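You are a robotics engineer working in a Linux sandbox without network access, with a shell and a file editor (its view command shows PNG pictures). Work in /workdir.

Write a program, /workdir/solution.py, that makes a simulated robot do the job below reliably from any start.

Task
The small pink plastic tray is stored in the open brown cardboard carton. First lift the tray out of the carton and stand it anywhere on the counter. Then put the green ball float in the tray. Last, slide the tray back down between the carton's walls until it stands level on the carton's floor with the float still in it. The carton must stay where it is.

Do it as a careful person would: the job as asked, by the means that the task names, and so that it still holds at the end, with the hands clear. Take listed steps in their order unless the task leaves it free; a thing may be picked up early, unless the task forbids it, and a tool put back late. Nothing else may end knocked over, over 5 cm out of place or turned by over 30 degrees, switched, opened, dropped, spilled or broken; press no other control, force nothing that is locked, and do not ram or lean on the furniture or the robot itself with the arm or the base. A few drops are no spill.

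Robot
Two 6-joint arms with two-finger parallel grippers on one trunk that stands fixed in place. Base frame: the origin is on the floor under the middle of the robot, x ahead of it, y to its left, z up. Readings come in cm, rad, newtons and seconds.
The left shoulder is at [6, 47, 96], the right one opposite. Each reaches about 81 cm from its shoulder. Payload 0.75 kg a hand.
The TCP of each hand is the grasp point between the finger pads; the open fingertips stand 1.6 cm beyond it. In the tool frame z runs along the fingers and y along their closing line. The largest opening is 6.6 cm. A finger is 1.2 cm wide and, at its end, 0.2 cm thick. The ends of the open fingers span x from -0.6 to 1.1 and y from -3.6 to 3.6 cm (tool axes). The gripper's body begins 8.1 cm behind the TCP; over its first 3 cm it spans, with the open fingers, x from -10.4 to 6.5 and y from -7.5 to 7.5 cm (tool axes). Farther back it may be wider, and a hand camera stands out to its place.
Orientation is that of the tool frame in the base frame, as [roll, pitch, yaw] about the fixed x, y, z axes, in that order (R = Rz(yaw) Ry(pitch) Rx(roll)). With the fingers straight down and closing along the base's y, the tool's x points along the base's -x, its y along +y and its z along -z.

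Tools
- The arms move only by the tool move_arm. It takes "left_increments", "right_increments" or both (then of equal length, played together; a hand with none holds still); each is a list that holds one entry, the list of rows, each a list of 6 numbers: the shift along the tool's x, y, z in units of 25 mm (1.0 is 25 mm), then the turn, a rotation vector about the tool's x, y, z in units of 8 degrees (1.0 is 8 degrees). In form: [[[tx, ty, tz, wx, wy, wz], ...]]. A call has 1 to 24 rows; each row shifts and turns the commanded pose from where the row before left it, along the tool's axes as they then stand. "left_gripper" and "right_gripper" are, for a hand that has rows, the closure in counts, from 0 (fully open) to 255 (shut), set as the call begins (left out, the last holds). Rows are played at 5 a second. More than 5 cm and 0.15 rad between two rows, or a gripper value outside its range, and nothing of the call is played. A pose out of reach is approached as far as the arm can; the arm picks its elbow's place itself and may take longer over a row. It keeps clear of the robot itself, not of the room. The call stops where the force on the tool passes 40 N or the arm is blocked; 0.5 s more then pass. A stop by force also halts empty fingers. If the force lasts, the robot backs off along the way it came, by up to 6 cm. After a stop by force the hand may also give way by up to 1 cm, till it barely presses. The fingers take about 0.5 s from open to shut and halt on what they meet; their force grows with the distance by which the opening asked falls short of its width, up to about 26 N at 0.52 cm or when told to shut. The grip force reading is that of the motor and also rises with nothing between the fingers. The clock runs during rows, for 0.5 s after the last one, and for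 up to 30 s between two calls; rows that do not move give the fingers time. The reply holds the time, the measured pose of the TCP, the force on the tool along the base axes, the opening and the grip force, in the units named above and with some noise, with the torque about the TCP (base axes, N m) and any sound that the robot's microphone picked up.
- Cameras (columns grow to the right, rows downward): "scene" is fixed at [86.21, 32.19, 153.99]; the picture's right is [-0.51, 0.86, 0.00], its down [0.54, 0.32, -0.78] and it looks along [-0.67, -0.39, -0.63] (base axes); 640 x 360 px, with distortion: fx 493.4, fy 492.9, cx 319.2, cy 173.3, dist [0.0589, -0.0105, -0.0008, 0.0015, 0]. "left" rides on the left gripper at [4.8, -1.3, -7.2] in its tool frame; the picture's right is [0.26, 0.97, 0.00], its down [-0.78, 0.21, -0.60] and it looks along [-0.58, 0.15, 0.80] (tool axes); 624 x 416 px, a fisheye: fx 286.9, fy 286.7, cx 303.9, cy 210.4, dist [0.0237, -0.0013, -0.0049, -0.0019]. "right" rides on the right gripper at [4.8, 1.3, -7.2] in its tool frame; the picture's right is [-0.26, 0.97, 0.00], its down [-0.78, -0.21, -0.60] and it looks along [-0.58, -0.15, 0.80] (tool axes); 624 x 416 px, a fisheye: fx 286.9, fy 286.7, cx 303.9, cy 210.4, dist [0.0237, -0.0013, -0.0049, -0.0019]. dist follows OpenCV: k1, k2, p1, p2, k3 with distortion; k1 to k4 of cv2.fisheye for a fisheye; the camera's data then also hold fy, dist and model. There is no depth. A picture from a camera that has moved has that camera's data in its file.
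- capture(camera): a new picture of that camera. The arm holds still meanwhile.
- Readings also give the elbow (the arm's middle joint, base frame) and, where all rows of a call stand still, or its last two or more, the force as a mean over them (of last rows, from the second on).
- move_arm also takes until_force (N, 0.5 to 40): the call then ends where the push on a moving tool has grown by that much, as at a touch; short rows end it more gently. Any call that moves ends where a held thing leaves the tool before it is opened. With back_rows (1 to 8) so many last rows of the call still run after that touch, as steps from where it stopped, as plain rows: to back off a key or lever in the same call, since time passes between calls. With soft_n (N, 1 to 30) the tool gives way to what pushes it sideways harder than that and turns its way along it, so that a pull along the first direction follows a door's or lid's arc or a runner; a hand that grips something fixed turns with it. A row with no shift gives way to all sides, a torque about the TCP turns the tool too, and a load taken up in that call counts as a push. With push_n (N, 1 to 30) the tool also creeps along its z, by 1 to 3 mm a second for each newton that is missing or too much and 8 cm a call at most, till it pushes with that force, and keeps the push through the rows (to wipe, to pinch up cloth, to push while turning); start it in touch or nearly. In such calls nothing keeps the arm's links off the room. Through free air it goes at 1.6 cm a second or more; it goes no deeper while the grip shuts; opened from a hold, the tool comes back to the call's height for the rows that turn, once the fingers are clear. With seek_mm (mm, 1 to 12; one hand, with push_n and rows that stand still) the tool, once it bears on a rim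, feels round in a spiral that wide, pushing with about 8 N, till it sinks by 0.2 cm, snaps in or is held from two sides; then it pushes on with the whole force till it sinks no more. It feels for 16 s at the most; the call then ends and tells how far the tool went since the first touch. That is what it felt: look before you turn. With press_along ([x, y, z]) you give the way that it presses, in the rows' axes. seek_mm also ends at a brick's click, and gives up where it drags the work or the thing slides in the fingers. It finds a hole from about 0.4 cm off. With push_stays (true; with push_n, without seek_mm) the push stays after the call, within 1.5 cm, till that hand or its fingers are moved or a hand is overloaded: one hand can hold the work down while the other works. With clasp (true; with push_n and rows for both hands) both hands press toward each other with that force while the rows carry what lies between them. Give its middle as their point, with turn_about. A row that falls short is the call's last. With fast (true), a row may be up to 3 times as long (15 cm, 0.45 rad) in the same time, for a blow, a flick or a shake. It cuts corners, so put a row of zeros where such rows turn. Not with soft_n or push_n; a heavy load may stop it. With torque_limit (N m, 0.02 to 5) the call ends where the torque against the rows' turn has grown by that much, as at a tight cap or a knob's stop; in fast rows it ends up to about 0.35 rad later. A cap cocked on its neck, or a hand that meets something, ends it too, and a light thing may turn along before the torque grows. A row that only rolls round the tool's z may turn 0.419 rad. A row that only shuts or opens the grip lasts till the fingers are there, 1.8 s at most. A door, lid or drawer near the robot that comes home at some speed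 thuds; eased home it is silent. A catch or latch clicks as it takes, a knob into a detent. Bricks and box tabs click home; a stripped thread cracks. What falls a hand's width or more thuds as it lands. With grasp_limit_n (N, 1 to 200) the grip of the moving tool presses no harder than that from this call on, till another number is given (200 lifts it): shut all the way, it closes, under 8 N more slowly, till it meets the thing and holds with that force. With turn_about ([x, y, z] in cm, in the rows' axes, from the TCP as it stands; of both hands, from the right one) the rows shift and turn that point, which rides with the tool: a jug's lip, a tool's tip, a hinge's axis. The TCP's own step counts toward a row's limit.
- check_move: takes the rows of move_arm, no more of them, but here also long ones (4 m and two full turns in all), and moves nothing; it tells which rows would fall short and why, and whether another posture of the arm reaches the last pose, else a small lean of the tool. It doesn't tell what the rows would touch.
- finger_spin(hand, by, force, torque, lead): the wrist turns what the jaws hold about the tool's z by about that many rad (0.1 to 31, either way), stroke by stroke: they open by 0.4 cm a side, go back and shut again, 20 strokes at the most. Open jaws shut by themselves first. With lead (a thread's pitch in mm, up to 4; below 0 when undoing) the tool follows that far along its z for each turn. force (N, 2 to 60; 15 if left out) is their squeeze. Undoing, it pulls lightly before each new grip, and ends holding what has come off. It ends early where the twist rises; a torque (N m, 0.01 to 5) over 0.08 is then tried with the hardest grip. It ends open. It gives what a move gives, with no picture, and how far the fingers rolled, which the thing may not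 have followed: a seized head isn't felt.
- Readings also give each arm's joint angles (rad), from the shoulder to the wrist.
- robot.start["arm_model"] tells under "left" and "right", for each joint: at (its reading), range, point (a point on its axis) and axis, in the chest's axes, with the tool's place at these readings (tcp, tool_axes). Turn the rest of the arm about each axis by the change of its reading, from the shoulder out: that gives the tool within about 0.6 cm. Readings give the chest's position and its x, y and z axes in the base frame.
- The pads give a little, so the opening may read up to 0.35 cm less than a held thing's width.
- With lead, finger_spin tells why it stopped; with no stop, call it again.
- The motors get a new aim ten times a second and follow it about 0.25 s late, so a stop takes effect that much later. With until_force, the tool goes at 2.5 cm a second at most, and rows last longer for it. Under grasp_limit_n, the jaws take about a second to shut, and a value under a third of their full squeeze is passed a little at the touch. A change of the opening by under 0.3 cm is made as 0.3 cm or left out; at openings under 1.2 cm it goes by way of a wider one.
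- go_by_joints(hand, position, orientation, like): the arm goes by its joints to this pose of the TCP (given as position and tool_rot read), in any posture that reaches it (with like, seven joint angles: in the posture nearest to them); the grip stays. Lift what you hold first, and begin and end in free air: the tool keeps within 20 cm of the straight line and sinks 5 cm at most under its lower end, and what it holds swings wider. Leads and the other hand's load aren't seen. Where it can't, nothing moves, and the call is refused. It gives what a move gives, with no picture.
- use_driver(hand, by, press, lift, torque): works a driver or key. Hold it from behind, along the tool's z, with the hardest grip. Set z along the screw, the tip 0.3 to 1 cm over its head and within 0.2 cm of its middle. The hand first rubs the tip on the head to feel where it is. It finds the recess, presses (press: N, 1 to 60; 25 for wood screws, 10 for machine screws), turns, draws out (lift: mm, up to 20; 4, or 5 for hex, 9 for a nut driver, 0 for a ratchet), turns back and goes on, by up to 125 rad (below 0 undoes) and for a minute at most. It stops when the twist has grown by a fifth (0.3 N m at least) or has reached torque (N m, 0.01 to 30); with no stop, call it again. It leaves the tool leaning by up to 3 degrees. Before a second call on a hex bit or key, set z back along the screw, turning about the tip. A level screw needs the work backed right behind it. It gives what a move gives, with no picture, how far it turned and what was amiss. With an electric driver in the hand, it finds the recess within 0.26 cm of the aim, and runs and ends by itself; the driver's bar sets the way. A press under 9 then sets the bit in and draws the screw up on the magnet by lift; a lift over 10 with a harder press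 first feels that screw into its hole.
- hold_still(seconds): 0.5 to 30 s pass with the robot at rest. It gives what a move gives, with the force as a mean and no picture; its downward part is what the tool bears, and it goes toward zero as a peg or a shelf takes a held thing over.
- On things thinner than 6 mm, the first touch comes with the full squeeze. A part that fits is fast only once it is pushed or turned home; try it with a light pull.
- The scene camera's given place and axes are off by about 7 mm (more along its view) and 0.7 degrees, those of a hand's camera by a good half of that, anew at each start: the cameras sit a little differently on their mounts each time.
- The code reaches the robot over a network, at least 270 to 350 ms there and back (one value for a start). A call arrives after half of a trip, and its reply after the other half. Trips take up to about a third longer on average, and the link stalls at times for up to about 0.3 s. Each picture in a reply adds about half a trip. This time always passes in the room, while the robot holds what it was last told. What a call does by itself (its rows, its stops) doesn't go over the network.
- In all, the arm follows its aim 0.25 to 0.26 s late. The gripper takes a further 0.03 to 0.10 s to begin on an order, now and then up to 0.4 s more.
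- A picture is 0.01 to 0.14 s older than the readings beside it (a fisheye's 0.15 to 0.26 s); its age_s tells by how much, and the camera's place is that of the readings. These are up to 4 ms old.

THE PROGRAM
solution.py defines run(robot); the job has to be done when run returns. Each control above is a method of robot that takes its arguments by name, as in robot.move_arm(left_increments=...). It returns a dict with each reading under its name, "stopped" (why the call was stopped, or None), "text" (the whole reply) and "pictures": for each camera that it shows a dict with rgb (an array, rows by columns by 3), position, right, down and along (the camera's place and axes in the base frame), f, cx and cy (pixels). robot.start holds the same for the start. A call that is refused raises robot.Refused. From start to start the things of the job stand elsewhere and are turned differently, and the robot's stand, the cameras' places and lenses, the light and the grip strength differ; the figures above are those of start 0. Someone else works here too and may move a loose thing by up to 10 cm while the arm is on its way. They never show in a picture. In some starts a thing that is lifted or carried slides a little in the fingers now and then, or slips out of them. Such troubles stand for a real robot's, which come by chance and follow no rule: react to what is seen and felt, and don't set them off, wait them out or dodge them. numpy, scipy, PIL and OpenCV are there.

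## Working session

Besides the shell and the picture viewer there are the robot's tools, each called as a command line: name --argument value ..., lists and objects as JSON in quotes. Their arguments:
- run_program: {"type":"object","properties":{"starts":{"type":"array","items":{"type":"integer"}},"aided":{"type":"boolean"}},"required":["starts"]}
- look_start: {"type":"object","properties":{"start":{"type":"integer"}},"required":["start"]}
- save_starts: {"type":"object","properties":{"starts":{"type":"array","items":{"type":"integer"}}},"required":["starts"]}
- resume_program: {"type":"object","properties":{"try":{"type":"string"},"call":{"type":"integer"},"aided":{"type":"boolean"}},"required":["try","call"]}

Start 0 reads:
time: 0.0
left_position: [28.49, 21.12, 118.12]
left_tool_rot: [3.134, -0.005, 3.142]
left_force: [0.3, 0.7, -0.7]
left_moment: [-0.06, -0.05, 0.0]
left_grip_width: 6.59
left_grasp_force: 0.0
left_joint angles: [0.855, 0.04, 0.0, 1.107, 0.0, 2.004, 0.855]
left_elbow: [10.69, 41.6, 125.69]
right_position: [28.08, -7.41, 114.67]
right_tool_rot: [-3.13, -0.007, -3.141]
right_force: [-3.1, -3.1, -3.5]
right_moment: [0.09, -0.05, 0.0]
right_grip_width: 6.59
right_grasp_force: 0.1
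right_joint angles: [1.063, 0.506, 0.0, 0.531, 0.0, 2.119, 1.061]
right_elbow: [15.6, -29.81, 119.39]
chest position: [-0.0, 0.0, 96.01]
chest axes: [[1.0, 0.0, 0.0], [0.0, 1.0, 0.0], [0.0, 0.0, 1.0]]
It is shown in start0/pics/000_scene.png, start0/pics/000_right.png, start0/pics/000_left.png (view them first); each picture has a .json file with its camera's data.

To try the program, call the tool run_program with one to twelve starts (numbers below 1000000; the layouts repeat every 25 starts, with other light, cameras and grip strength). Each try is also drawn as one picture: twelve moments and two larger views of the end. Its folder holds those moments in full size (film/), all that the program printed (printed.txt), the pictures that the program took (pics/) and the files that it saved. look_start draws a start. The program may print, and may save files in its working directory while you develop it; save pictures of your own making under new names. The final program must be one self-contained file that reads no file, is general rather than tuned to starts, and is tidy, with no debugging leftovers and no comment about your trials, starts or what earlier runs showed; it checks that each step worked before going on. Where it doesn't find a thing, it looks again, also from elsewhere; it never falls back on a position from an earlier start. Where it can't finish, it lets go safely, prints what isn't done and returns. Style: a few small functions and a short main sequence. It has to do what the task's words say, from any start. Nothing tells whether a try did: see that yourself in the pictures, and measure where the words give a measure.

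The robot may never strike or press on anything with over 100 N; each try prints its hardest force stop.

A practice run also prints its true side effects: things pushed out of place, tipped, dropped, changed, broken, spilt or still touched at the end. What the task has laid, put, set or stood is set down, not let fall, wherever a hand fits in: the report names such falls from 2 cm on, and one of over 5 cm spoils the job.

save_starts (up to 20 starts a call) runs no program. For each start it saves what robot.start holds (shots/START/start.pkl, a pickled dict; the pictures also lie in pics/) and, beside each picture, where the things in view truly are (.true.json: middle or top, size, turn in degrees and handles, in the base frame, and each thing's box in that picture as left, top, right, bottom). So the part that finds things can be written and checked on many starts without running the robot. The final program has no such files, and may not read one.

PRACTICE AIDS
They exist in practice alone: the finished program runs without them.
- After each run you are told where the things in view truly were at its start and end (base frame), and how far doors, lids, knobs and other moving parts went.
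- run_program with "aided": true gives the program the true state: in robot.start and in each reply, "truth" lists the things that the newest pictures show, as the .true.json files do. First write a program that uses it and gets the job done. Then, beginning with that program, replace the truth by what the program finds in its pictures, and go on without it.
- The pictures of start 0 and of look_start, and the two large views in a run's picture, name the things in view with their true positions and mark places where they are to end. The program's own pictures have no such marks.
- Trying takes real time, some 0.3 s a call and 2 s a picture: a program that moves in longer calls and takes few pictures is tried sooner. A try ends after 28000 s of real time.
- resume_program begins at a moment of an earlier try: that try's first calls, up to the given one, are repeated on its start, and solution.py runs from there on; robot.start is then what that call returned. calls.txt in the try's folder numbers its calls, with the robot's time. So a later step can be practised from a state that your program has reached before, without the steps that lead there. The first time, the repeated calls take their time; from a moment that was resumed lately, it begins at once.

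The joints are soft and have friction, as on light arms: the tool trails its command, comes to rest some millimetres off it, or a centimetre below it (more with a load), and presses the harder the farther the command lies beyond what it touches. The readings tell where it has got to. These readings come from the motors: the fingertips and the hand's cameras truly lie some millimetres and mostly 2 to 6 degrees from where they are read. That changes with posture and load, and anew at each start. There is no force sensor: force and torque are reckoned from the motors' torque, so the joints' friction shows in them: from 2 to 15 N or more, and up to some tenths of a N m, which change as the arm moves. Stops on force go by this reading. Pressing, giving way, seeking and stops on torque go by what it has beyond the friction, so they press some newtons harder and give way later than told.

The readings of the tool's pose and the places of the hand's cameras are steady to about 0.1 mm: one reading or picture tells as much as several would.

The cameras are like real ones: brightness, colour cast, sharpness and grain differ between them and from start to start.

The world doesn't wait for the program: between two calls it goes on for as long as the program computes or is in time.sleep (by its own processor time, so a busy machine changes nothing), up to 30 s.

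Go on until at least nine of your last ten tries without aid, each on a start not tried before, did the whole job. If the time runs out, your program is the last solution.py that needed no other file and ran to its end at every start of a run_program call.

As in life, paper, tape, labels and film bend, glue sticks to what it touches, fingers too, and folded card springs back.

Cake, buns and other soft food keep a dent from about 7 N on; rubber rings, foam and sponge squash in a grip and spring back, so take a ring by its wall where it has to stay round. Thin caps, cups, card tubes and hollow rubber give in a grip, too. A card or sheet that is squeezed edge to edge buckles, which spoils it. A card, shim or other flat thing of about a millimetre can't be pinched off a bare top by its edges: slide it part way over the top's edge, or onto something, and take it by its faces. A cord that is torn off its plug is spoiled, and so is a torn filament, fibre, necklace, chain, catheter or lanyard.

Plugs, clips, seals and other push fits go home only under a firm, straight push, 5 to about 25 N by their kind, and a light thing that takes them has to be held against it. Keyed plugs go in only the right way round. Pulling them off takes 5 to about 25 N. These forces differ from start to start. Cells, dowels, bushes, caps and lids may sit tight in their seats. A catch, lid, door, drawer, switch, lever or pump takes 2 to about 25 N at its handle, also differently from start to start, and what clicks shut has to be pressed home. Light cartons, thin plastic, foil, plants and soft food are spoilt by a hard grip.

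```bash
cd /workdir; ls -laR . | head -50; for f in start0/pics/*.json; do echo $f; cat $f; echo; done; nproc; free -g; python3 -c "import cv2, scipy, numpy; print(cv2.__version__, scipy.__version__, numpy.__version__)"
```

```text
.:
total 16
drwxr-xr-x  4 agent agent 4096 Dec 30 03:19 .
drwxr-xr-x 22 root  root  4096 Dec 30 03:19 ..
drwxr-xr-x  2 agent agent 4096 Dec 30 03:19 pics
drwxr-xr-x  3 agent agent 4096 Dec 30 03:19 start0

./pics:
total 8
drwxr-xr-x 2 agent agent 4096 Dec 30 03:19 .
drwxr-xr-x 4 agent agent 4096 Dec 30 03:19 ..

./start0:
total 12
drwxr-xr-x 3 agent agent 4096 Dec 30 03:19 .
drwxr-xr-x 4 agent agent 4096 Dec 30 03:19 ..
drwxr-xr-x 2 agent agent 4096 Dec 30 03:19 pics

./start0/pics:
total 1000
drwxr-xr-x 2 agent agent   4096 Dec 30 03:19 .
drwxr-xr-x 3 agent agent   4096 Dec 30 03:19 ..
-rw-r--r-- 1 agent agent    272 Jan  1  1970 000_left.json
-rw-r--r-- 1 agent agent 332386 Jan  1  1970 000_left.png
-rw-r--r-- 1 agent agent    276 Jan  1  1970 000_right.json
-rw-r--r-- 1 agent agent 356164 Jan  1  1970 000_right.png
-rw-r--r-- 1 agent agent    274 Jan  1  1970 000_scene.json
-rw-r--r-- 1 agent agent 309612 Jan  1  1970 000_scene.png
start0/pics/000_left.json
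{"position": [23.7, 19.86, 125.44], "right": [-0.2557, 0.9667, 0.0077], "down": [0.7793, 0.2015, 0.5934], "along": [0.572, 0.1578, -0.8049], "f": 286.9, "cx": 303.9, "cy": 210.4, "fy": 286.7, "dist": [0.0237, -0.0013, -0.0049, -0.0019], "model": "fisheye", "age_s": 0.218}
start0/pics/000_right.json
{"position": [23.25, -6.14, 122.04], "right": [0.2555, 0.9667, -0.0133], "down": [0.7799, -0.1979, 0.5938], "along": [0.5714, -0.1621, -0.8045], "f": 286.9, "cx": 303.9, "cy": 210.4, "fy": 286.7, "dist": [0.0237, -0.0013, -0.0049, -0.0019], "model": "fisheye", "age_s": 0.178}
start0/pics/000_scene.json
{"position": [86.21, 32.19, 153.99], "right": [-0.505, 0.8631, 0.0], "down": [0.5428, 0.3176, -0.7775], "along": [-0.6711, -0.3926, -0.6289], "f": 493.4, "cx": 319.2, "cy": 173.3, "fy": 492.9, "dist": [0.0589, -0.0105, -0.0008, 0.0015, 0], "model": "radial", "age_s": 0.103}
2
               total        used        free      shared  buff/cache   available
Mem:               3           0           3           0           0           3
Swap:              0           0           0
4.12.0 1.16.1 2.3.5
```

View /workdir/start0/pics/000_scene.png

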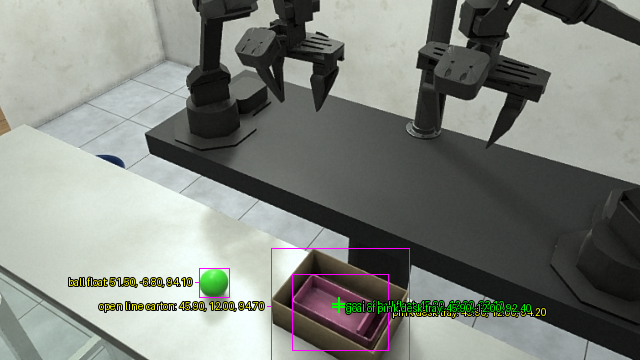

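View /workdir/start0/pics/000_right.png

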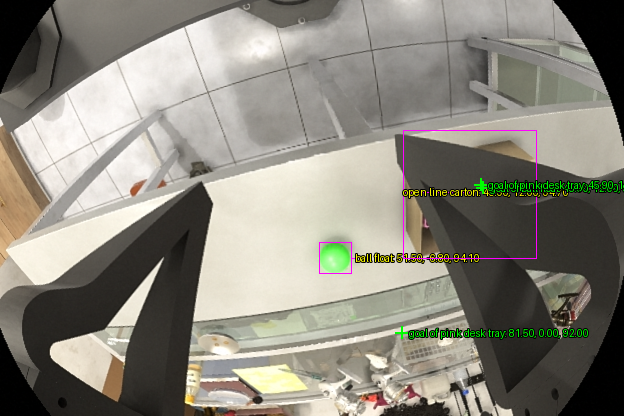

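View /workdir/start0/pics/000_left.png

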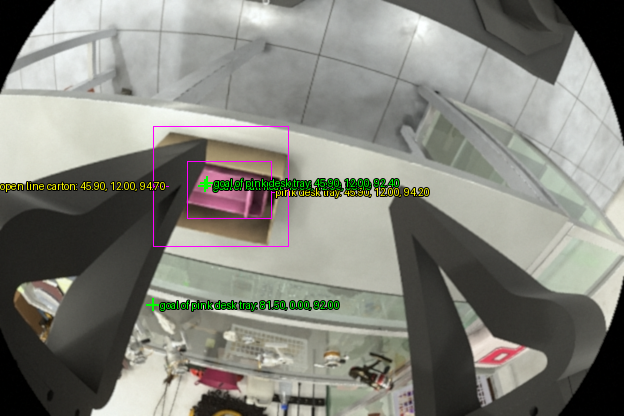

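save_starts --starts '[0,1,2,3,4,5,6,7,8,9,10,11,12,13,14,15,16,17,18,19]'

```text
shots/0: start.pkl, pics/000_scene.true.json, pics/000_right.true.json, pics/000_left.true.json
shots/1: start.pkl, pics/000_scene.true.json, pics/000_right.true.json, pics/000_left.true.json
shots/2: start.pkl, pics/000_scene.true.json, pics/000_right.true.json, pics/000_left.true.json
shots/3: start.pkl, pics/000_scene.true.json, pics/000_right.true.json, pics/000_left.true.json
shots/4: start.pkl, pics/000_scene.true.json, pics/000_right.true.json, pics/000_left.true.json
shots/5: start.pkl, pics/000_scene.true.json, pics/000_right.true.json, pics/000_left.true.json
shots/6: start.pkl, pics/000_scene.true.json, pics/000_right.true.json, pics/000_left.true.json
shots/7: start.pkl, pics/000_scene.true.json, pics/000_right.true.json, pics/000_left.true.json
shots/8: start.pkl, pics/000_scene.true.json, pics/000_right.true.json, pics/000_left.true.json
shots/9: start.pkl, pics/000_scene.true.json, pics/000_right.true.json, pics/000_left.true.json
shots/10: start.pkl, pics/000_scene.true.json, pics/000_right.true.json, pics/000_left.true.json
shots/11: start.pkl, pics/000_scene.true.json, pics/000_right.true.json, pics/000_left.true.json
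shots/12: start.pkl, pics/000_scene.true.json, pics/000_right.true.json, pics/000_left.true.json
shots/13: start.pkl, pics/000_scene.true.json, pics/000_right.true.json, pics/000_left.true.json
shots/14: start.pkl, pics/000_scene.true.json, pics/000_right.true.json, pics/000_left.true.json
shots/15: start.pkl, pics/000_scene.true.json, pics/000_right.true.json, pics/000_left.true.json
shots/16: start.pkl, pics/000_scene.true.json, pics/000_right.true.json, pics/000_left.true.json
shots/17: start.pkl, pics/000_scene.true.json, pics/000_right.true.json, pics/000_left.true.json
shots/18: start.pkl, pics/000_scene.true.json, pics/000_right.true.json, pics/000_left.true.json
shots/19: start.pkl, pics/000_scene.true.json, pics/000_right.true.json, pics/000_left.true.json
```

```bash
cd /workdir; ls -R shots/0; cat shots/0/pics/*.true.json; python3 -c "
import pickle,pprint
s=pickle.load(open('shots/0/start.pkl','rb'))
for k,v in s.items():
    if k=='pictures':
        for c,p in v.items(): print(c,{a:(b if a!='rgb' else b.shape) for a,b in p.items()})
    else: print(k); pprint.pprint(v,width=200)
"
```

```text
shots/0:
pics
start.pkl

shots/0/pics:
000_left.json
000_left.png
000_left.true.json
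000_right.json
000_right.png
000_right.true.json
000_scene.json
000_scene.png
000_scene.true.json
{"time_s": 0.0, "things": [{"name": "pink desk tray", "centre": [45.9, 12.0, 94.2], "size": [13.0, 6.0, 3.6], "yaw": -90.0, "tilt": 0, "foot_top_z": [92.4, 96.0], "box": [187, 161, 271, 218]}, {"name": "glass counter", "top": [81.5, 0.0, 92.0], "size": [148.0, 88.0], "yaw": -90.0}, {"name": "ball float", "centre": [51.5, -6.8, 94.1], "size": [4.2, 4.2, 4.3], "yaw": -26.0, "tilt": 0, "foot_top_z": [92.0, 96.3]}, {"name": "line carton", "top": [45.9, 12.0, 92.4], "size": [10.9, 15.4], "yaw": 0.0}, {"name": "open line carton", "centre": [45.9, 12.0, 94.7], "size": [11.5, 16.0, 5.5], "yaw": 0.0, "tilt": 0, "foot_top_z": [92.0, 97.5], "box": [153, 126, 288, 246]}]}{"time_s": 0.0, "things": [{"name": "pink desk tray", "centre": [45.9, 12.0, 94.2], "size": [13.0, 6.0, 3.6], "yaw": -90.0, "tilt": 0, "foot_top_z": [92.4, 96.0]}, {"name": "glass counter", "top": [81.5, 0.0, 92.0], "size": [148.0, 88.0], "yaw": -90.0}, {"name": "ball float", "centre": [51.5, -6.8, 94.1], "size": [4.2, 4.2, 4.3], "yaw": -26.0, "tilt": 0, "foot_top_z": [92.0, 96.3], "box": [319, 242, 351, 273]}, {"name": "line carton", "top": [45.9, 12.0, 92.4], "size": [10.9, 15.4], "yaw": 0.0}, {"name": "open line carton", "centre": [45.9, 12.0, 94.7], "size": [11.5, 16.0, 5.5], "yaw": 0.0, "tilt": 0, "foot_top_z": [92.0, 97.5], "box": [403, 130, 536, 258]}]}{"time_s": 0.0, "things": [{"name": "pink desk tray", "centre": [45.9, 12.0, 94.2], "size": [13.0, 6.0, 3.6], "yaw": -90.0, "tilt": 0, "foot_top_z": [92.4, 96.0], "box": [292, 274, 388, 350]}, {"name": "glass counter", "top": [81.5, 0.0, 92.0], "size": [148.0, 88.0], "yaw": -90.0}, {"name": "ball float", "centre": [51.5, -6.8, 94.1], "size": [4.2, 4.2, 4.3], "yaw":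 -26.0, "tilt": 0, "foot_top_z": [92.0, 96.3], "box": [199, 268, 229, 297]}, {"name": "line carton", "top": [45.9, 12.0, 92.4], "size": [10.9, 15.4], "yaw": 0.0}, {"name": "open line carton", "centre": [45.9, 12.0, 94.7], "size": [11.5, 16.0, 5.5], "yaw": 0.0, "tilt": 0, "foot_top_z": [92.0, 97.5], "box": [271, 248, 409, 362]}]}stopped
None
text
('time: 0.0\n'
 'left_position: [28.49, 21.12, 118.12]\n'
 'left_tool_rot: [3.134, -0.005, 3.142]\n'
 'left_force: [0.3, 0.7, -0.7]\n'
 'left_moment: [-0.06, -0.05, 0.0]\n'
 'left_grip_width: 6.59\n'
 'left_grasp_force: 0.0\n'
 'left_joint angles: [0.855, 0.04, 0.0, 1.107, 0.0, 2.004, 0.855]\n'
 'left_elbow: [10.69, 41.6, 125.69]\n'
 'right_position: [28.08, -7.41, 114.67]\n'
 'right_tool_rot: [-3.13, -0.007, -3.141]\n'
 'right_force: [-3.1, -3.1, -3.5]\n'
 'right_moment: [0.09, -0.05, 0.0]\n'
 'right_grip_width: 6.59\n'
 'right_grasp_force: 0.1\n'
 'right_joint angles: [1.063, 0.506, 0.0, 0.531, 0.0, 2.119, 1.061]\n'
 'right_elbow: [15.6, -29.81, 119.39]\n'
 'chest position: [-0.0, 0.0, 96.01]\n'
 'chest axes: [[1.0, 0.0, 0.0], [0.0, 1.0, 0.0], [0.0, 0.0, 1.0]]')
time
0.0
left_position
[28.49, 21.12, 118.12]
left_tool_rot
[3.134, -0.005, 3.142]
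left_force
[0.3, 0.7, -0.7]
left_moment
[-0.06, -0.05, 0.0]
left_grip_width
6.59
left_grasp_force
0.0
left_joint angles
[0.855, 0.04, 0.0, 1.107, 0.0, 2.004, 0.855]
left_elbow
[10.69, 41.6, 125.69]
right_position
[28.08, -7.41, 114.67]
right_tool_rot
[-3.13, -0.007, -3.141]
right_force
[-3.1, -3.1, -3.5]
right_moment
[0.09, -0.05, 0.0]
right_grip_width
6.59
right_grasp_force
0.1
right_joint angles
[1.063, 0.506, 0.0, 0.531, 0.0, 2.119, 1.061]
right_elbow
[15.6, -29.81, 119.39]
chest position
[-0.0, 0.0, 96.01]
chest axes
[[1.0, 0.0, 0.0], [0.0, 1.0, 0.0], [0.0, 0.0, 1.0]]
scene {'position': array([ 86.21,  32.19, 153.99]), 'right': array([-0.505 ,  0.8631,  0.    ]), 'down': array([ 0.5428,  0.3176, -0.7775]), 'along': array([-0.6711, -0.3926, -0.6289]), 'f': 493.4, 'cx': 319.2, 'cy': 173.3, 'fy': 492.9, 'dist': array([ 0.0589, -0.0105, -0.0008,  0.0015,  0.    ]), 'model': 'radial', 'age_s': 0.103, 'rgb': (360, 640, 3)}
right {'position': array([ 23.25,  -6.14, 122.04]), 'right': array([ 0.2555,  0.9667, -0.0133]), 'down': array([ 0.7799, -0.1979,  0.5938]), 'along': array([ 0.5714, -0.1621, -0.8045]), 'f': 286.9, 'cx': 303.9, 'cy': 210.4, 'fy': 286.7, 'dist': array([ 0.0237, -0.0013, -0.0049, -0.0019]), 'model': 'fisheye', 'age_s': 0.178, 'rgb': (416, 624, 3)}
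left {'position': array([ 23.7 ,  19.86, 125.44]), 'right': array([-0.2557,  0.9667,  0.0077]), 'down': array([0.7793, 0.2015, 0.5934]), 'along': array([ 0.572 ,  0.1578, -0.8049]), 'f': 286.9, 'cx': 303.9, 'cy': 210.4, 'fy': 286.7, 'dist': array([ 0.0237, -0.0013, -0.0049, -0.0019]), 'model': 'fisheye', 'age_s': 0.218, 'rgb': (416, 624, 3)}
arm_model
{'left': {'at': [0.85573, 0.03962, 0.0, 1.10689, 0.00017, 2.00451, 0.85486],
          'axis': [[0.0, 0.0, -1.0], [0.755, 0.6557, 0.0], [0.0, 0.0, 0.0], [0.755, 0.6557, 0.0], [-0.5976, 0.6881, -0.4116], [0.7551, 0.6556, -0.0001], [0.0063, -0.0071, 1.0]],
          'point': [[6.0, 47.0, -4.8], [6.0, 47.0, 0.0], [6.0, 47.0, 0.0], [10.68, 41.61, 29.74], [22.63, 27.85, 37.97], [28.61, 20.97, 42.09], [28.54, 21.04, 31.61]],
          'range': [[-3.05433, 3.05433], [-1.81514, 1.22173], [0.0, 0.0], [0.03491, 3.10669], [-3.05433, 3.05433], [-1.8326, 2.19911], [-3.05433, 3.05433]],
          'slides': [False, False, False, False, False, False, False],
          'tcp': [28.49, 21.11, 22.11],
          'tool_axes': [[-1.0, 0.0001, 0.0055], [0.0002, 1.0, 0.0071], [-0.0055, 0.0071, -1.0]]},
 'right': {'at': [1.06203, 0.50545, 0.0, 0.53145, 0.0007, 2.11796, 1.06081],
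           'axis': [[0.0, 0.0, 1.0], [-0.8734, 0.487, 0.0], [0.0, 0.0, 0.0], [-0.8734, 0.487, 0.0], [0.4193, 0.7518, 0.5089], [-0.8736, 0.4867, 0.0006], [-0.0071, -0.0114, -0.9999]],
           'point': [[6.0, -47.0, -4.81], [6.0, -47.0, 0.0], [6.0, -47.0, 0.0], [15.61, -29.76, 23.36], [24.0, -14.73, 33.54], [28.19, -7.21, 38.63], [28.12, -7.33, 28.16]],
           'range': [[-3.05433, 3.05433], [-1.81514, 1.22173], [0.0, 0.0], [0.03491, 3.10669], [-3.05433, 3.05433], [-1.8326, 2.19911], [-3.05433, 3.05433]],
           'slides': [False, False, False, False, False, False, False],
           'tcp': [28.06, -7.43, 18.66],
           'tool_axes': [[-1.0, -0.0008, 0.0063], [-0.0008, 0.9999, -0.0114], [-0.0063, -0.0114, -0.9999]]}}
```

save_starts --starts '[20,21,22,23,24,25,26,27,28,29]'

```text
shots/20: start.pkl, pics/000_scene.true.json, pics/000_right.true.json, pics/000_left.true.json
shots/21: start.pkl, pics/000_scene.true.json, pics/000_right.true.json, pics/000_left.true.json
shots/22: start.pkl, pics/000_scene.true.json, pics/000_right.true.json, pics/000_left.true.json
shots/23: start.pkl, pics/000_scene.true.json, pics/000_right.true.json, pics/000_left.true.json
shots/24: start.pkl, pics/000_scene.true.json, pics/000_right.true.json, pics/000_left.true.json
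shots/25: start.pkl, pics/000_scene.true.json, pics/000_right.true.json, pics/000_left.true.json
shots/26: start.pkl, pics/000_scene.true.json, pics/000_right.true.json, pics/000_left.true.json
shots/27: start.pkl, pics/000_scene.true.json, pics/000_right.true.json, pics/000_left.true.json
shots/28: start.pkl, pics/000_scene.true.json, pics/000_right.true.json, pics/000_left.true.json
shots/29: start.pkl, pics/000_scene.true.json, pics/000_right.true.json, pics/000_left.true.json
```

```bash
cd /workdir; cat > tab.py <<'E'
import pickle,json,glob
for i in range(30):
    s=pickle.load(open(f'shots/{i}/start.pkl','rb'))
    T={}
    for c in ('scene','left','right'):
        for t in json.load(open(f'shots/{i}/pics/000_{c}.true.json'))['things']:
            T.setdefault(t['name'],t)
    print(i,'L',s['left_position'],s['left_tool_rot'],'R',s['right_position'],s['right_tool_rot'],'cam',s['pictures']['scene']['position'], s['chest position'])
    for n,t in T.items():
        print('    ',n,t.get('centre',t.get('top')),t['size'],t['yaw'],t.get('foot_top_z'))
E
python3 tab.py
python3 - <<'E'
from PIL import Image
for c,(w,h) in (('scene',(640,360)),):
  for k in range(3):
    M=Image.new('RGB',(w*3,h*3))
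    for j in range(9):
        M.paste(Image.open(f'/workdir/shots/{k*9+j}/pics/000_{c}.png'),(j%3*w,j//3*h))
    M.save(f'/tmp/m_{c}{k}.png')
E
```

```text
0 L [28.49, 21.12, 118.12] [3.134, -0.005, 3.142] R [28.08, -7.41, 114.67] [-3.13, -0.007, -3.141] cam [ 86.21  32.19 153.99] [-0.0, 0.0, 96.01]
     pink desk tray [45.9, 12.0, 94.2] [13.0, 6.0, 3.6] -90.0 [92.4, 96.0]
     glass counter [81.5, 0.0, 92.0] [148.0, 88.0] -90.0 None
     ball float [51.5, -6.8, 94.1] [4.2, 4.2, 4.3] -26.0 [92.0, 96.3]
     line carton [45.9, 12.0, 92.4] [10.9, 15.4] 0.0 None
     open line carton [45.9, 12.0, 94.7] [11.5, 16.0, 5.5] 0.0 [92.0, 97.5]
1 L [30.31, 18.44, 114.81] [3.134, -0.005, 3.14] R [26.4, -12.05, 114.79] [-3.133, -0.005, -3.14] cam [ 67.78  37.69 162.11] [-0.01, 0.0, 95.97]
     pink desk tray [45.9, 7.0, 94.2] [13.0, 6.0, 3.6] -90.0 [92.4, 96.0]
     glass counter [71.5, -5.0, 92.0] [148.0, 88.0] -90.0 None
     ball float [48.5, -10.7, 94.1] [4.2, 4.2, 4.3] 127.0 [92.0, 96.3]
     line carton [45.9, 7.0, 92.4] [10.9, 15.4] 0.0 None
     open line carton [45.9, 7.0, 94.7] [11.5, 16.0, 5.5] 0.0 [92.0, 97.5]
2 L [29.94, 19.04, 114.84] [3.136, -0.005, -3.142] R [30.06, -47.01, 115.79] [-3.14, -0.009, 3.14] cam [112.68   1.67 150.09] [0.02, -0.0, 96.0]
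     pink desk tray [49.9, 12.0, 94.2] [13.0, 6.0, 3.6] -90.0 [92.4, 96.0]
     glass counter [76.5, 0.0, 92.0] [148.0, 88.0] -90.0 None
     ball float [56.2, -5.9, 94.1] [4.2, 4.2, 4.3] -148.0 [92.0, 96.3]
     line carton [49.9, 12.0, 92.4] [10.9, 15.4] 0.0 None
     open line carton [49.9, 12.0, 94.7] [11.5, 16.0, 5.5] 0.0 [92.0, 97.5]
     toothbrush [66.0, -58.0, 92.8] [19.0, 1.5, 1.7] -93.0 [92.0, 93.7]
     brass shim washer [66.6, -35.4, 92.4] [1.1, 1.1, 0.1] -90.0 [92.4, 92.5]
3 L [26.8, 11.12, 114.71] [3.131, -0.009, 3.14] R [30.96, -17.23, 114.78] [-3.133, -0.007, 3.142] cam [ 89.5   -2.43 159.33] [0.01, -0.01, 95.99]
     pink desk tray [50.3, 2.0, 94.2] [13.0, 6.0, 3.6] -90.0 [92.4, 96.0]
     glass counter [76.5, -10.0, 92.0] [148.0, 88.0] -90.0 None
     ball float [52.1, -13.5, 94.1] [4.2, 4.2, 4.3] -156.0 [92.0, 96.3]
     line carton [50.3, 2.0, 92.4] [10.9, 15.4] 0.0 None
     open line carton [50.3, 2.0, 94.7] [11.5, 16.0, 5.5] 0.0 [92.0, 97.5]
4 L [30.52, 18.06, 114.77] [3.133, -0.007, -3.141] R [30.03, -47.03, 115.84] [-3.14, -0.007, -3.138] cam [  0.68 -58.61 171.35] [0.02, 0.02, 96.0]
     pink desk tray [40.1, 12.0, 94.2] [13.0, 6.0, 3.6] -90.0 [92.4, 96.0]
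     glass counter [76.5, 0.0, 92.0] [148.0, 88.0] -90.0 None
     ball float [48.5, -6.7, 94.1] [4.2, 4.2, 4.3] -136.0 [92.0, 96.3]
     line carton [40.1, 12.0, 92.4] [10.9, 15.4] 0.0 None
     open line carton [40.1, 12.0, 94.7] [11.5, 16.0, 5.5] 0.0 [92.0, 97.5]
     toothbrush [66.0, -58.0, 92.8] [19.0, 1.5, 1.7] -93.0 [92.0, 93.7]
5 L [30.3, 18.41, 117.18] [3.133, -0.007, 3.14] R [30.06, -46.97, 115.83] [3.139, -0.005, 3.138] cam [ 93.93 -13.55 168.15] [-0.0, 0.0, 96.0]
     pink desk tray [42.9, 12.0, 94.2] [13.0, 6.0, 3.6] -90.0 [92.4, 96.0]
     glass counter [81.5, 0.0, 92.0] [148.0, 88.0] -90.0 None
     ball float [48.4, -4.0, 94.1] [4.2, 4.2, 4.3] 63.0 [92.0, 96.3]
     line carton [42.9, 12.0, 92.4] [10.9, 15.4] 0.0 None
     open line carton [42.9, 12.0, 94.7] [11.5, 16.0, 5.5] 0.0 [92.0, 97.5]
6 L [27.83, 22.01, 117.3] [3.137, -0.007, 3.142] R [27.97, -7.76, 114.66] [-3.131, -0.007, -3.14] cam [ 79.21  -7.88 162.72] [-0.02, 0.0, 96.01]
     pink desk tray [45.9, 12.0, 94.2] [13.0, 6.0, 3.6] -90.0 [92.4, 96.0]
     glass counter [81.5, 0.0, 92.0] [148.0, 88.0] -90.0 None
     ball float [48.1, -4.5, 94.1] [4.2, 4.2, 4.3] 70.0 [92.0, 96.3]
     line carton [45.9, 12.0, 92.4] [10.9, 15.4] 0.0 None
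     open line carton [45.9, 12.0, 94.7] [11.5, 16.0, 5.5] 0.0 [92.0, 97.5]
7 L [28.02, 21.77, 114.82] [3.133, -0.007, -3.142] R [30.06, -47.03, 115.83] [-3.14, -0.007, -3.14] cam [ 92.86 -24.41 164.23] [-0.0, 0.0, 95.99]
     pink desk tray [42.1, 12.0, 94.2] [13.0, 6.0, 3.6] -90.0 [92.4, 96.0]
     ball float [45.1, -3.1, 94.1] [4.2, 4.2, 4.3] 19.0 [92.0, 96.3]
     line carton [42.1, 12.0, 92.4] [10.9, 15.4] 0.0 None
     open line carton [42.1, 12.0, 94.7] [11.5, 16.0, 5.5] 0.0 [92.0, 97.5]
     toothbrush [66.0, -58.0, 92.8] [19.0, 1.5, 1.7] -93.0 [92.0, 93.7]
8 L [30.39, 18.31, 114.83] [3.134, -0.005, 3.14] R [27.86, -8.27, 114.63] [-3.129, -0.007, -3.14] cam [ 73.12 -40.63 148.9 ] [-0.0, -0.01, 96.0]
     pink desk tray [44.1, 12.0, 94.2] [13.0, 6.0, 3.6] -90.0 [92.4, 96.0]
     glass counter [81.5, 0.0, 92.0] [148.0, 88.0] -90.0 None
     ball float [53.0, -3.1, 94.1] [4.2, 4.2, 4.3] 172.0 [92.0, 96.3]
     line carton [44.1, 12.0, 92.4] [10.9, 15.4] 0.0 None
     open line carton [44.1, 12.0, 94.7] [11.5, 16.0, 5.5] 0.0 [92.0, 97.5]
9 L [33.93, 33.1, 114.8] [3.138, -0.009, 3.141] R [30.05, -47.04, 115.85] [-3.14, -0.007, -3.141] cam [ 57.87 -66.13 164.56] [-0.01, 0.01, 95.99]
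     pink desk tray [37.0, 17.0, 94.2] [13.0, 6.0, 3.6] -90.0 [92.4, 96.0]
     glass counter [76.5, 5.0, 92.0] [148.0, 88.0] -90.0 None
     ball float [45.0, 1.4, 94.1] [4.2, 4.2, 4.3] -135.0 [92.0, 96.3]
     line carton [37.0, 17.0, 92.4] [10.9, 15.4] 0.0 None
     open line carton [37.0, 17.0, 94.7] [11.5, 16.0, 5.5] 0.0 [92.0, 97.5]
     toothbrush [66.0, -53.0, 92.8] [19.0, 1.5, 1.7] -93.0 [92.0, 93.7]
10 L [30.19, 18.6, 114.81] [3.135, -0.005, 3.14] R [28.15, -7.18, 114.68] [-3.131, -0.005, -3.142] cam [ 25.86  61.73 151.21] [0.01, 0.02, 96.0]
     pink desk tray [38.9, 7.0, 94.2] [13.0, 6.0, 3.6] -90.0 [92.4, 96.0]
     glass counter [71.5, -5.0, 92.0] [148.0, 88.0] -90.0 None
     ball float [44.9, -10.6, 94.1] [4.2, 4.2, 4.3] -120.0 [92.0, 96.3]
     line carton [38.9, 7.0, 92.4] [10.9, 15.4] 0.0 None
     open line carton [38.9, 7.0, 94.7] [11.5, 16.0, 5.5] 0.0 [92.0, 97.5]
11 L [25.75, 13.44, 114.79] [3.135, -0.005, 3.14] R [27.41, -9.5, 114.62] [-3.129, -0.007, 3.142] cam [ 60.56 -34.01 165.73] [0.0, -0.01, 95.99]
     pink desk tray [44.5, 7.0, 94.2] [13.0, 6.0, 3.6] -90.0 [92.4, 96.0]
     glass counter [81.5, -5.0, 92.0] [148.0, 88.0] -90.0 None
     ball float [49.1, -10.1, 94.1] [4.2, 4.2, 4.3] -14.0 [92.0, 96.3]
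     line carton [44.5, 7.0, 92.4] [10.9, 15.4] 0.0 None
     open line carton [44.5, 7.0, 94.7] [11.5, 16.0, 5.5] 0.0 [92.0, 97.5]
12 L [26.55, 11.63, 114.73] [3.133, -0.007, 3.138] R [27.58, -9.24, 114.73] [-3.133, -0.005, -3.14] cam [ 83.47 -17.03 163.76] [0.0, 0.02, 96.0]
     pink desk tray [46.9, 7.0, 94.2] [13.0, 6.0, 3.6] -90.0 [92.4, 96.0]
     glass counter [81.5, -5.0, 92.0] [148.0, 88.0] -90.0 None
     ball float [55.2, -9.3, 94.1] [4.2, 4.2, 4.3] -63.0 [92.0, 96.3]
     line carton [46.9, 7.0, 92.4] [10.9, 15.4] 0.0 None
     open line carton [46.9, 7.0, 94.7] [11.5, 16.0, 5.5] 0.0 [92.0, 97.5]
13 L [29.82, 19.23, 114.84] [3.136, -0.005, -3.142] R [30.06, -47.03, 115.83] [-3.14, -0.007, -3.14] cam [ 42.27 -76.84 163.24] [0.02, 0.01, 96.0]
     pink desk tray [44.0, 12.0, 94.2] [13.0, 6.0, 3.6] -90.0 [92.4, 96.0]
     glass counter [76.5, 0.0, 92.0] [148.0, 88.0] -90.0 None
     ball float [49.9, -3.6, 94.1] [4.2, 4.2, 4.3] -163.0 [92.0, 96.3]
     line carton [44.0, 12.0, 92.4] [10.9, 15.4] 0.0 None
     open line carton [44.0, 12.0, 94.7] [11.5, 16.0, 5.5] 0.0 [92.0, 97.5]
     toothbrush [66.0, -58.0, 92.8] [19.0, 1.5, 1.7] -93.0 [92.0, 93.7]
14 L [31.8, 27.18, 114.8] [3.136, -0.009, 3.138] R [28.07, -7.42, 114.74] [-3.133, -0.005, -3.14] cam [ 87.38  32.55 145.34] [0.01, -0.01, 96.01]
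     pink desk tray [36.2, 12.0, 94.2] [13.0, 6.0, 3.6] -90.0 [92.4, 96.0]
     glass counter [76.5, 0.0, 92.0] [148.0, 88.0] -90.0 None
     ball float [43.5, -3.9, 94.1] [4.2, 4.2, 4.3] -40.0 [92.0, 96.3]
     line carton [36.2, 12.0, 92.4] [10.9, 15.4] 0.0 None
     open line carton [36.2, 12.0, 94.7] [11.5, 16.0, 5.5] 0.0 [92.0, 97.5]
15 L [29.09, 20.22, 116.96] [3.135, -0.007, 3.141] R [30.05, -47.03, 115.82] [-3.14, -0.007, -3.141] cam [ 81.97 -58.87 155.3 ] [0.01, -0.01, 95.99]
     pink desk tray [37.2, 12.0, 94.2] [13.0, 6.0, 3.6] -90.0 [92.4, 96.0]
     glass counter [76.5, 0.0, 92.0] [148.0, 88.0] -90.0 None
     ball float [44.5, -6.6, 94.1] [4.2, 4.2, 4.3] 26.0 [92.0, 96.3]
     line carton [37.2, 12.0, 92.4] [10.9, 15.4] 0.0 None
     open line carton [37.2, 12.0, 94.7] [11.5, 16.0, 5.5] 0.0 [92.0, 97.5]
     toothbrush [66.0, -58.0, 92.8] [19.0, 1.5, 1.7] -93.0 [92.0, 93.7]
16 L [31.08, 28.11, 114.92] [3.136, -0.005, -3.141] R [30.08, -47.0, 115.81] [3.14, -0.007, 3.138] cam [ 61.67 -53.58 173.83] [-0.01, 0.01, 96.01]
     pink desk tray [36.5, 17.0, 94.2] [13.0, 6.0, 3.6] -90.0 [92.4, 96.0]
     glass counter [76.5, 5.0, 92.0] [148.0, 88.0] -90.0 None
     ball float [44.9, 1.7, 94.1] [4.2, 4.2, 4.3] -70.0 [92.0, 96.3]
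     line carton [36.5, 17.0, 92.4] [10.9, 15.4] 0.0 None
     open line carton [36.5, 17.0, 94.7] [11.5, 16.0, 5.5] 0.0 [92.0, 97.5]
     toothbrush [66.0, -53.0, 92.8] [19.0, 1.5, 1.7] -93.0 [92.0, 93.7]
17 L [25.82, 13.21, 114.71] [3.131, -0.009, 3.14] R [30.06, -46.98, 115.83] [-3.141, -0.007, -3.14] cam [107.59 -32.77 151.54] [0.01, -0.01, 95.99]
     pink desk tray [48.0, 12.0, 94.2] [13.0, 6.0, 3.6] -90.0 [92.4, 96.0]
     glass counter [81.5, 0.0, 92.0] [148.0, 88.0] -90.0 None
     ball float [50.2, -3.3, 94.1] [4.2, 4.2, 4.3] -44.0 [92.0, 96.3]
     line carton [48.0, 12.0, 92.4] [10.9, 15.4] 0.0 None
     open line carton [48.0, 12.0, 94.7] [11.5, 16.0, 5.5] 0.0 [92.0, 97.5]
18 L [28.97, 20.47, 114.83] [3.137, -0.005, 3.141] R [30.08, -47.01, 115.85] [-3.142, -0.007, -3.14] cam [116.78  51.34 171.35] [0.0, 0.02, 96.02]
     pink desk tray [49.5, 12.0, 94.2] [13.0, 6.0, 3.6] -90.0 [92.4, 96.0]
     glass counter [76.5, 0.0, 92.0] [148.0, 88.0] -90.0 None
     ball float [52.4, -3.4, 94.1] [4.2, 4.2, 4.3] -25.0 [92.0, 96.3]
     line carton [49.5, 12.0, 92.4] [10.9, 15.4] 0.0 None
     open line carton [49.5, 12.0, 94.7] [11.5, 16.0, 5.5] 0.0 [92.0, 97.5]
     toothbrush [66.0, -58.0, 92.8] [19.0, 1.5, 1.7] -93.0 [92.0, 93.7]
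19 L [29.55, 19.53, 114.79] [3.135, -0.009, 3.14] R [30.05, -47.01, 115.85] [-3.141, -0.007, 3.138] cam [ 90.88   1.76 172.79] [0.01, 0.0, 96.01]
     pink desk tray [46.4, 12.0, 94.2] [13.0, 6.0, 3.6] -90.0 [92.4, 96.0]
     glass counter [81.5, 0.0, 92.0] [148.0, 88.0] -90.0 None
     ball float [53.8, -3.6, 94.1] [4.2, 4.2, 4.3] 6.0 [92.0, 96.3]
     line carton [46.4, 12.0, 92.4] [10.9, 15.4] 0.0 None
     open line carton [46.4, 12.0, 94.7] [11.5, 16.0, 5.5] 0.0 [92.0, 97.5]
20 L [30.7, 17.78, 114.77] [3.137, -0.007, -3.142] R [28.04, -7.47, 114.74] [-3.131, -0.005, -3.142] cam [ 88.91  30.56 145.35] [0.01, -0.02, 96.01]
     pink desk tray [41.1, 12.0, 94.2] [13.0, 6.0, 3.6] -90.0 [92.4, 96.0]
     glass counter [81.5, 0.0, 92.0] [148.0, 88.0] -90.0 None
     ball float [47.7, -4.9, 94.1] [4.2, 4.2, 4.3] -149.0 [92.0, 96.3]
     line carton [41.1, 12.0, 92.4] [10.9, 15.4] 0.0 None
     open line carton [41.1, 12.0, 94.7] [11.5, 16.0, 5.5] 0.0 [92.0, 97.5]
21 L [30.13, 18.81, 114.84] [3.134, -0.005, 3.141] R [30.04, -47.01, 115.83] [-3.14, -0.005, 3.14] cam [ 86.33  21.58 167.57] [-0.01, -0.01, 96.01]
     pink desk tray [45.9, 12.0, 94.2] [13.0, 6.0, 3.6] -90.0 [92.4, 96.0]
     glass counter [71.5, 0.0, 92.0] [148.0, 88.0] -90.0 None
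     ball float [52.5, -5.1, 94.1] [4.2, 4.2, 4.3] -23.0 [92.0, 96.3]
     line carton [45.9, 12.0, 92.4] [10.9, 15.4] 0.0 None
     open line carton [45.9, 12.0, 94.7] [11.5, 16.0, 5.5] 0.0 [92.0, 97.5]
     toothbrush [61.0, -58.0, 92.8] [19.0, 1.5, 1.7] -93.0 [92.0, 93.7]
     brass shim washer [61.6, -35.4, 92.4] [1.1, 1.1, 0.1] -90.0 [92.4, 92.5]
     steel washer dish [63.0, -35.0, 92.7] [9.2, 9.0, 1.4] -90.0 [92.0, 93.4]
22 L [26.21, 12.48, 117.3] [3.133, -0.005, 3.14] R [27.89, -8.03, 114.65] [-3.131, -0.007, -3.14] cam [ 86.27 -18.97 154.39] [0.01, 0.0, 96.0]
     pink desk tray [44.9, 7.0, 94.2] [13.0, 6.0, 3.6] -90.0 [92.4, 96.0]
     glass counter [81.5, -5.0, 92.0] [148.0, 88.0] -90.0 None
     ball float [48.6, -10.7, 94.1] [4.2, 4.2, 4.3] 16.0 [92.0, 96.3]
     line carton [44.9, 7.0, 92.4] [10.9, 15.4] 0.0 None
     open line carton [44.9, 7.0, 94.7] [11.5, 16.0, 5.5] 0.0 [92.0, 97.5]
23 L [30.02, 18.84, 117.69] [3.135, -0.009, 3.14] R [30.06, -47.03, 115.83] [-3.14, -0.007, -3.14] cam [ 87.66 -28.49 159.99] [0.01, 0.01, 96.0]
     pink desk tray [38.3, 7.0, 94.2] [13.0, 6.0, 3.6] -90.0 [92.4, 96.0]
     glass counter [76.5, -5.0, 92.0] [148.0, 88.0] -90.0 None
     ball float [43.2, -11.4, 94.1] [4.2, 4.2, 4.3] 31.0 [92.0, 96.3]
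     line carton [38.3, 7.0, 92.4] [10.9, 15.4] 0.0 None
     open line carton [38.3, 7.0, 94.7] [11.5, 16.0, 5.5] 0.0 [92.0, 97.5]
24 L [30.42, 18.32, 114.75] [3.133, -0.007, -3.141] R [27.77, -8.43, 114.65] [-3.13, -0.007, -3.14] cam [ 89.87 -14.88 151.26] [-0.01, 0.0, 96.0]
     pink desk tray [48.8, 12.0, 94.2] [13.0, 6.0, 3.6] -90.0 [92.4, 96.0]
     glass counter [81.5, 0.0, 92.0] [148.0, 88.0] -90.0 None
     ball float [50.7, -3.8, 94.1] [4.2, 4.2, 4.3] 115.0 [92.0, 96.3]
     line carton [48.8, 12.0, 92.4] [10.9, 15.4] 0.0 None
     open line carton [48.8, 12.0, 94.7] [11.5, 16.0, 5.5] 0.0 [92.0, 97.5]
25 L [29.12, 20.25, 114.79] [3.135, -0.005, -3.142] R [28.14, -7.16, 114.68] [-3.131, -0.005, 3.141] cam [ 91.95  18.57 153.39] [-0.01, 0.0, 96.0]
     pink desk tray [45.9, 12.0, 94.2] [13.0, 6.0, 3.6] -90.0 [92.4, 96.0]
     glass counter [81.5, 0.0, 92.0] [148.0, 88.0] -90.0 None
     ball float [51.5, -6.8, 94.1] [4.2, 4.2, 4.3] -26.0 [92.0, 96.3]
     line carton [45.9, 12.0, 92.4] [10.9, 15.4] 0.0 None
     open line carton [45.9, 12.0, 94.7] [11.5, 16.0, 5.5] 0.0 [92.0, 97.5]
26 L [31.21, 16.86, 114.79] [3.133, -0.003, 3.14] R [26.38, -12.07, 116.99] [-3.133, -0.005, -3.141] cam [ 66.27 -44.08 154.76] [0.0, 0.0, 96.01]
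     pink desk tray [45.9, 7.0, 94.2] [13.0, 6.0, 3.6] -90.0 [92.4, 96.0]
     glass counter [71.5, -5.0, 92.0] [148.0, 88.0] -90.0 None
     ball float [48.5, -10.7, 94.1] [4.2, 4.2, 4.3] 127.0 [92.0, 96.3]
     line carton [45.9, 7.0, 92.4] [10.9, 15.4] 0.0 None
     open line carton [45.9, 7.0, 94.7] [11.5, 16.0, 5.5] 0.0 [92.0, 97.5]
27 L [31.06, 17.1, 114.82] [3.133, -0.005, 3.14] R [27.93, -8.05, 114.65] [-3.13, -0.005, 3.141] cam [ 89.74  11.74 162.44] [0.02, -0.02, 96.01]
     pink desk tray [49.9, 12.0, 94.2] [13.0, 6.0, 3.6] -90.0 [92.4, 96.0]
     glass counter [76.5, 0.0, 92.0] [148.0, 88.0] -90.0 None
     ball float [56.2, -5.9, 94.1] [4.2, 4.2, 4.3] -148.0 [92.0, 96.3]
     line carton [49.9, 12.0, 92.4] [10.9, 15.4] 0.0 None
     open line carton [49.9, 12.0, 94.7] [11.5, 16.0, 5.5] 0.0 [92.0, 97.5]
28 L [27.05, 10.59, 114.67] [3.131, -0.009, 3.14] R [25.93, -13.1, 114.76] [-3.131, -0.005, 3.14] cam [ 67.1  -36.9  164.14] [0.02, -0.0, 95.99]
     pink desk tray [50.3, 2.0, 94.2] [13.0, 6.0, 3.6] -90.0 [92.4, 96.0]
     glass counter [76.5, -10.0, 92.0] [148.0, 88.0] -90.0 None
     ball float [52.1, -13.5, 94.1] [4.2, 4.2, 4.3] -156.0 [92.0, 96.3]
     line carton [50.3, 2.0, 92.4] [10.9, 15.4] 0.0 None
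     open line carton [50.3, 2.0, 94.7] [11.5, 16.0, 5.5] 0.0 [92.0, 97.5]
29 L [27.28, 22.62, 114.82] [3.134, -0.007, 3.142] R [30.05, -47.02, 115.83] [-3.14, -0.007, -3.138] cam [ 91.83 -23.32 166.02] [-0.01, 0.0, 95.99]
     pink desk tray [40.1, 12.0, 94.2] [13.0, 6.0, 3.6] -90.0 [92.4, 96.0]
     ball float [48.5, -6.7, 94.1] [4.2, 4.2, 4.3] -136.0 [92.0, 96.3]
     line carton [40.1, 12.0, 92.4] [10.9, 15.4] 0.0 None
     open line carton [40.1, 12.0, 94.7] [11.5, 16.0, 5.5] 0.0 [92.0, 97.5]
     toothbrush [66.0, -58.0, 92.8] [19.0, 1.5, 1.7] -93.0 [92.0, 93.7]
```

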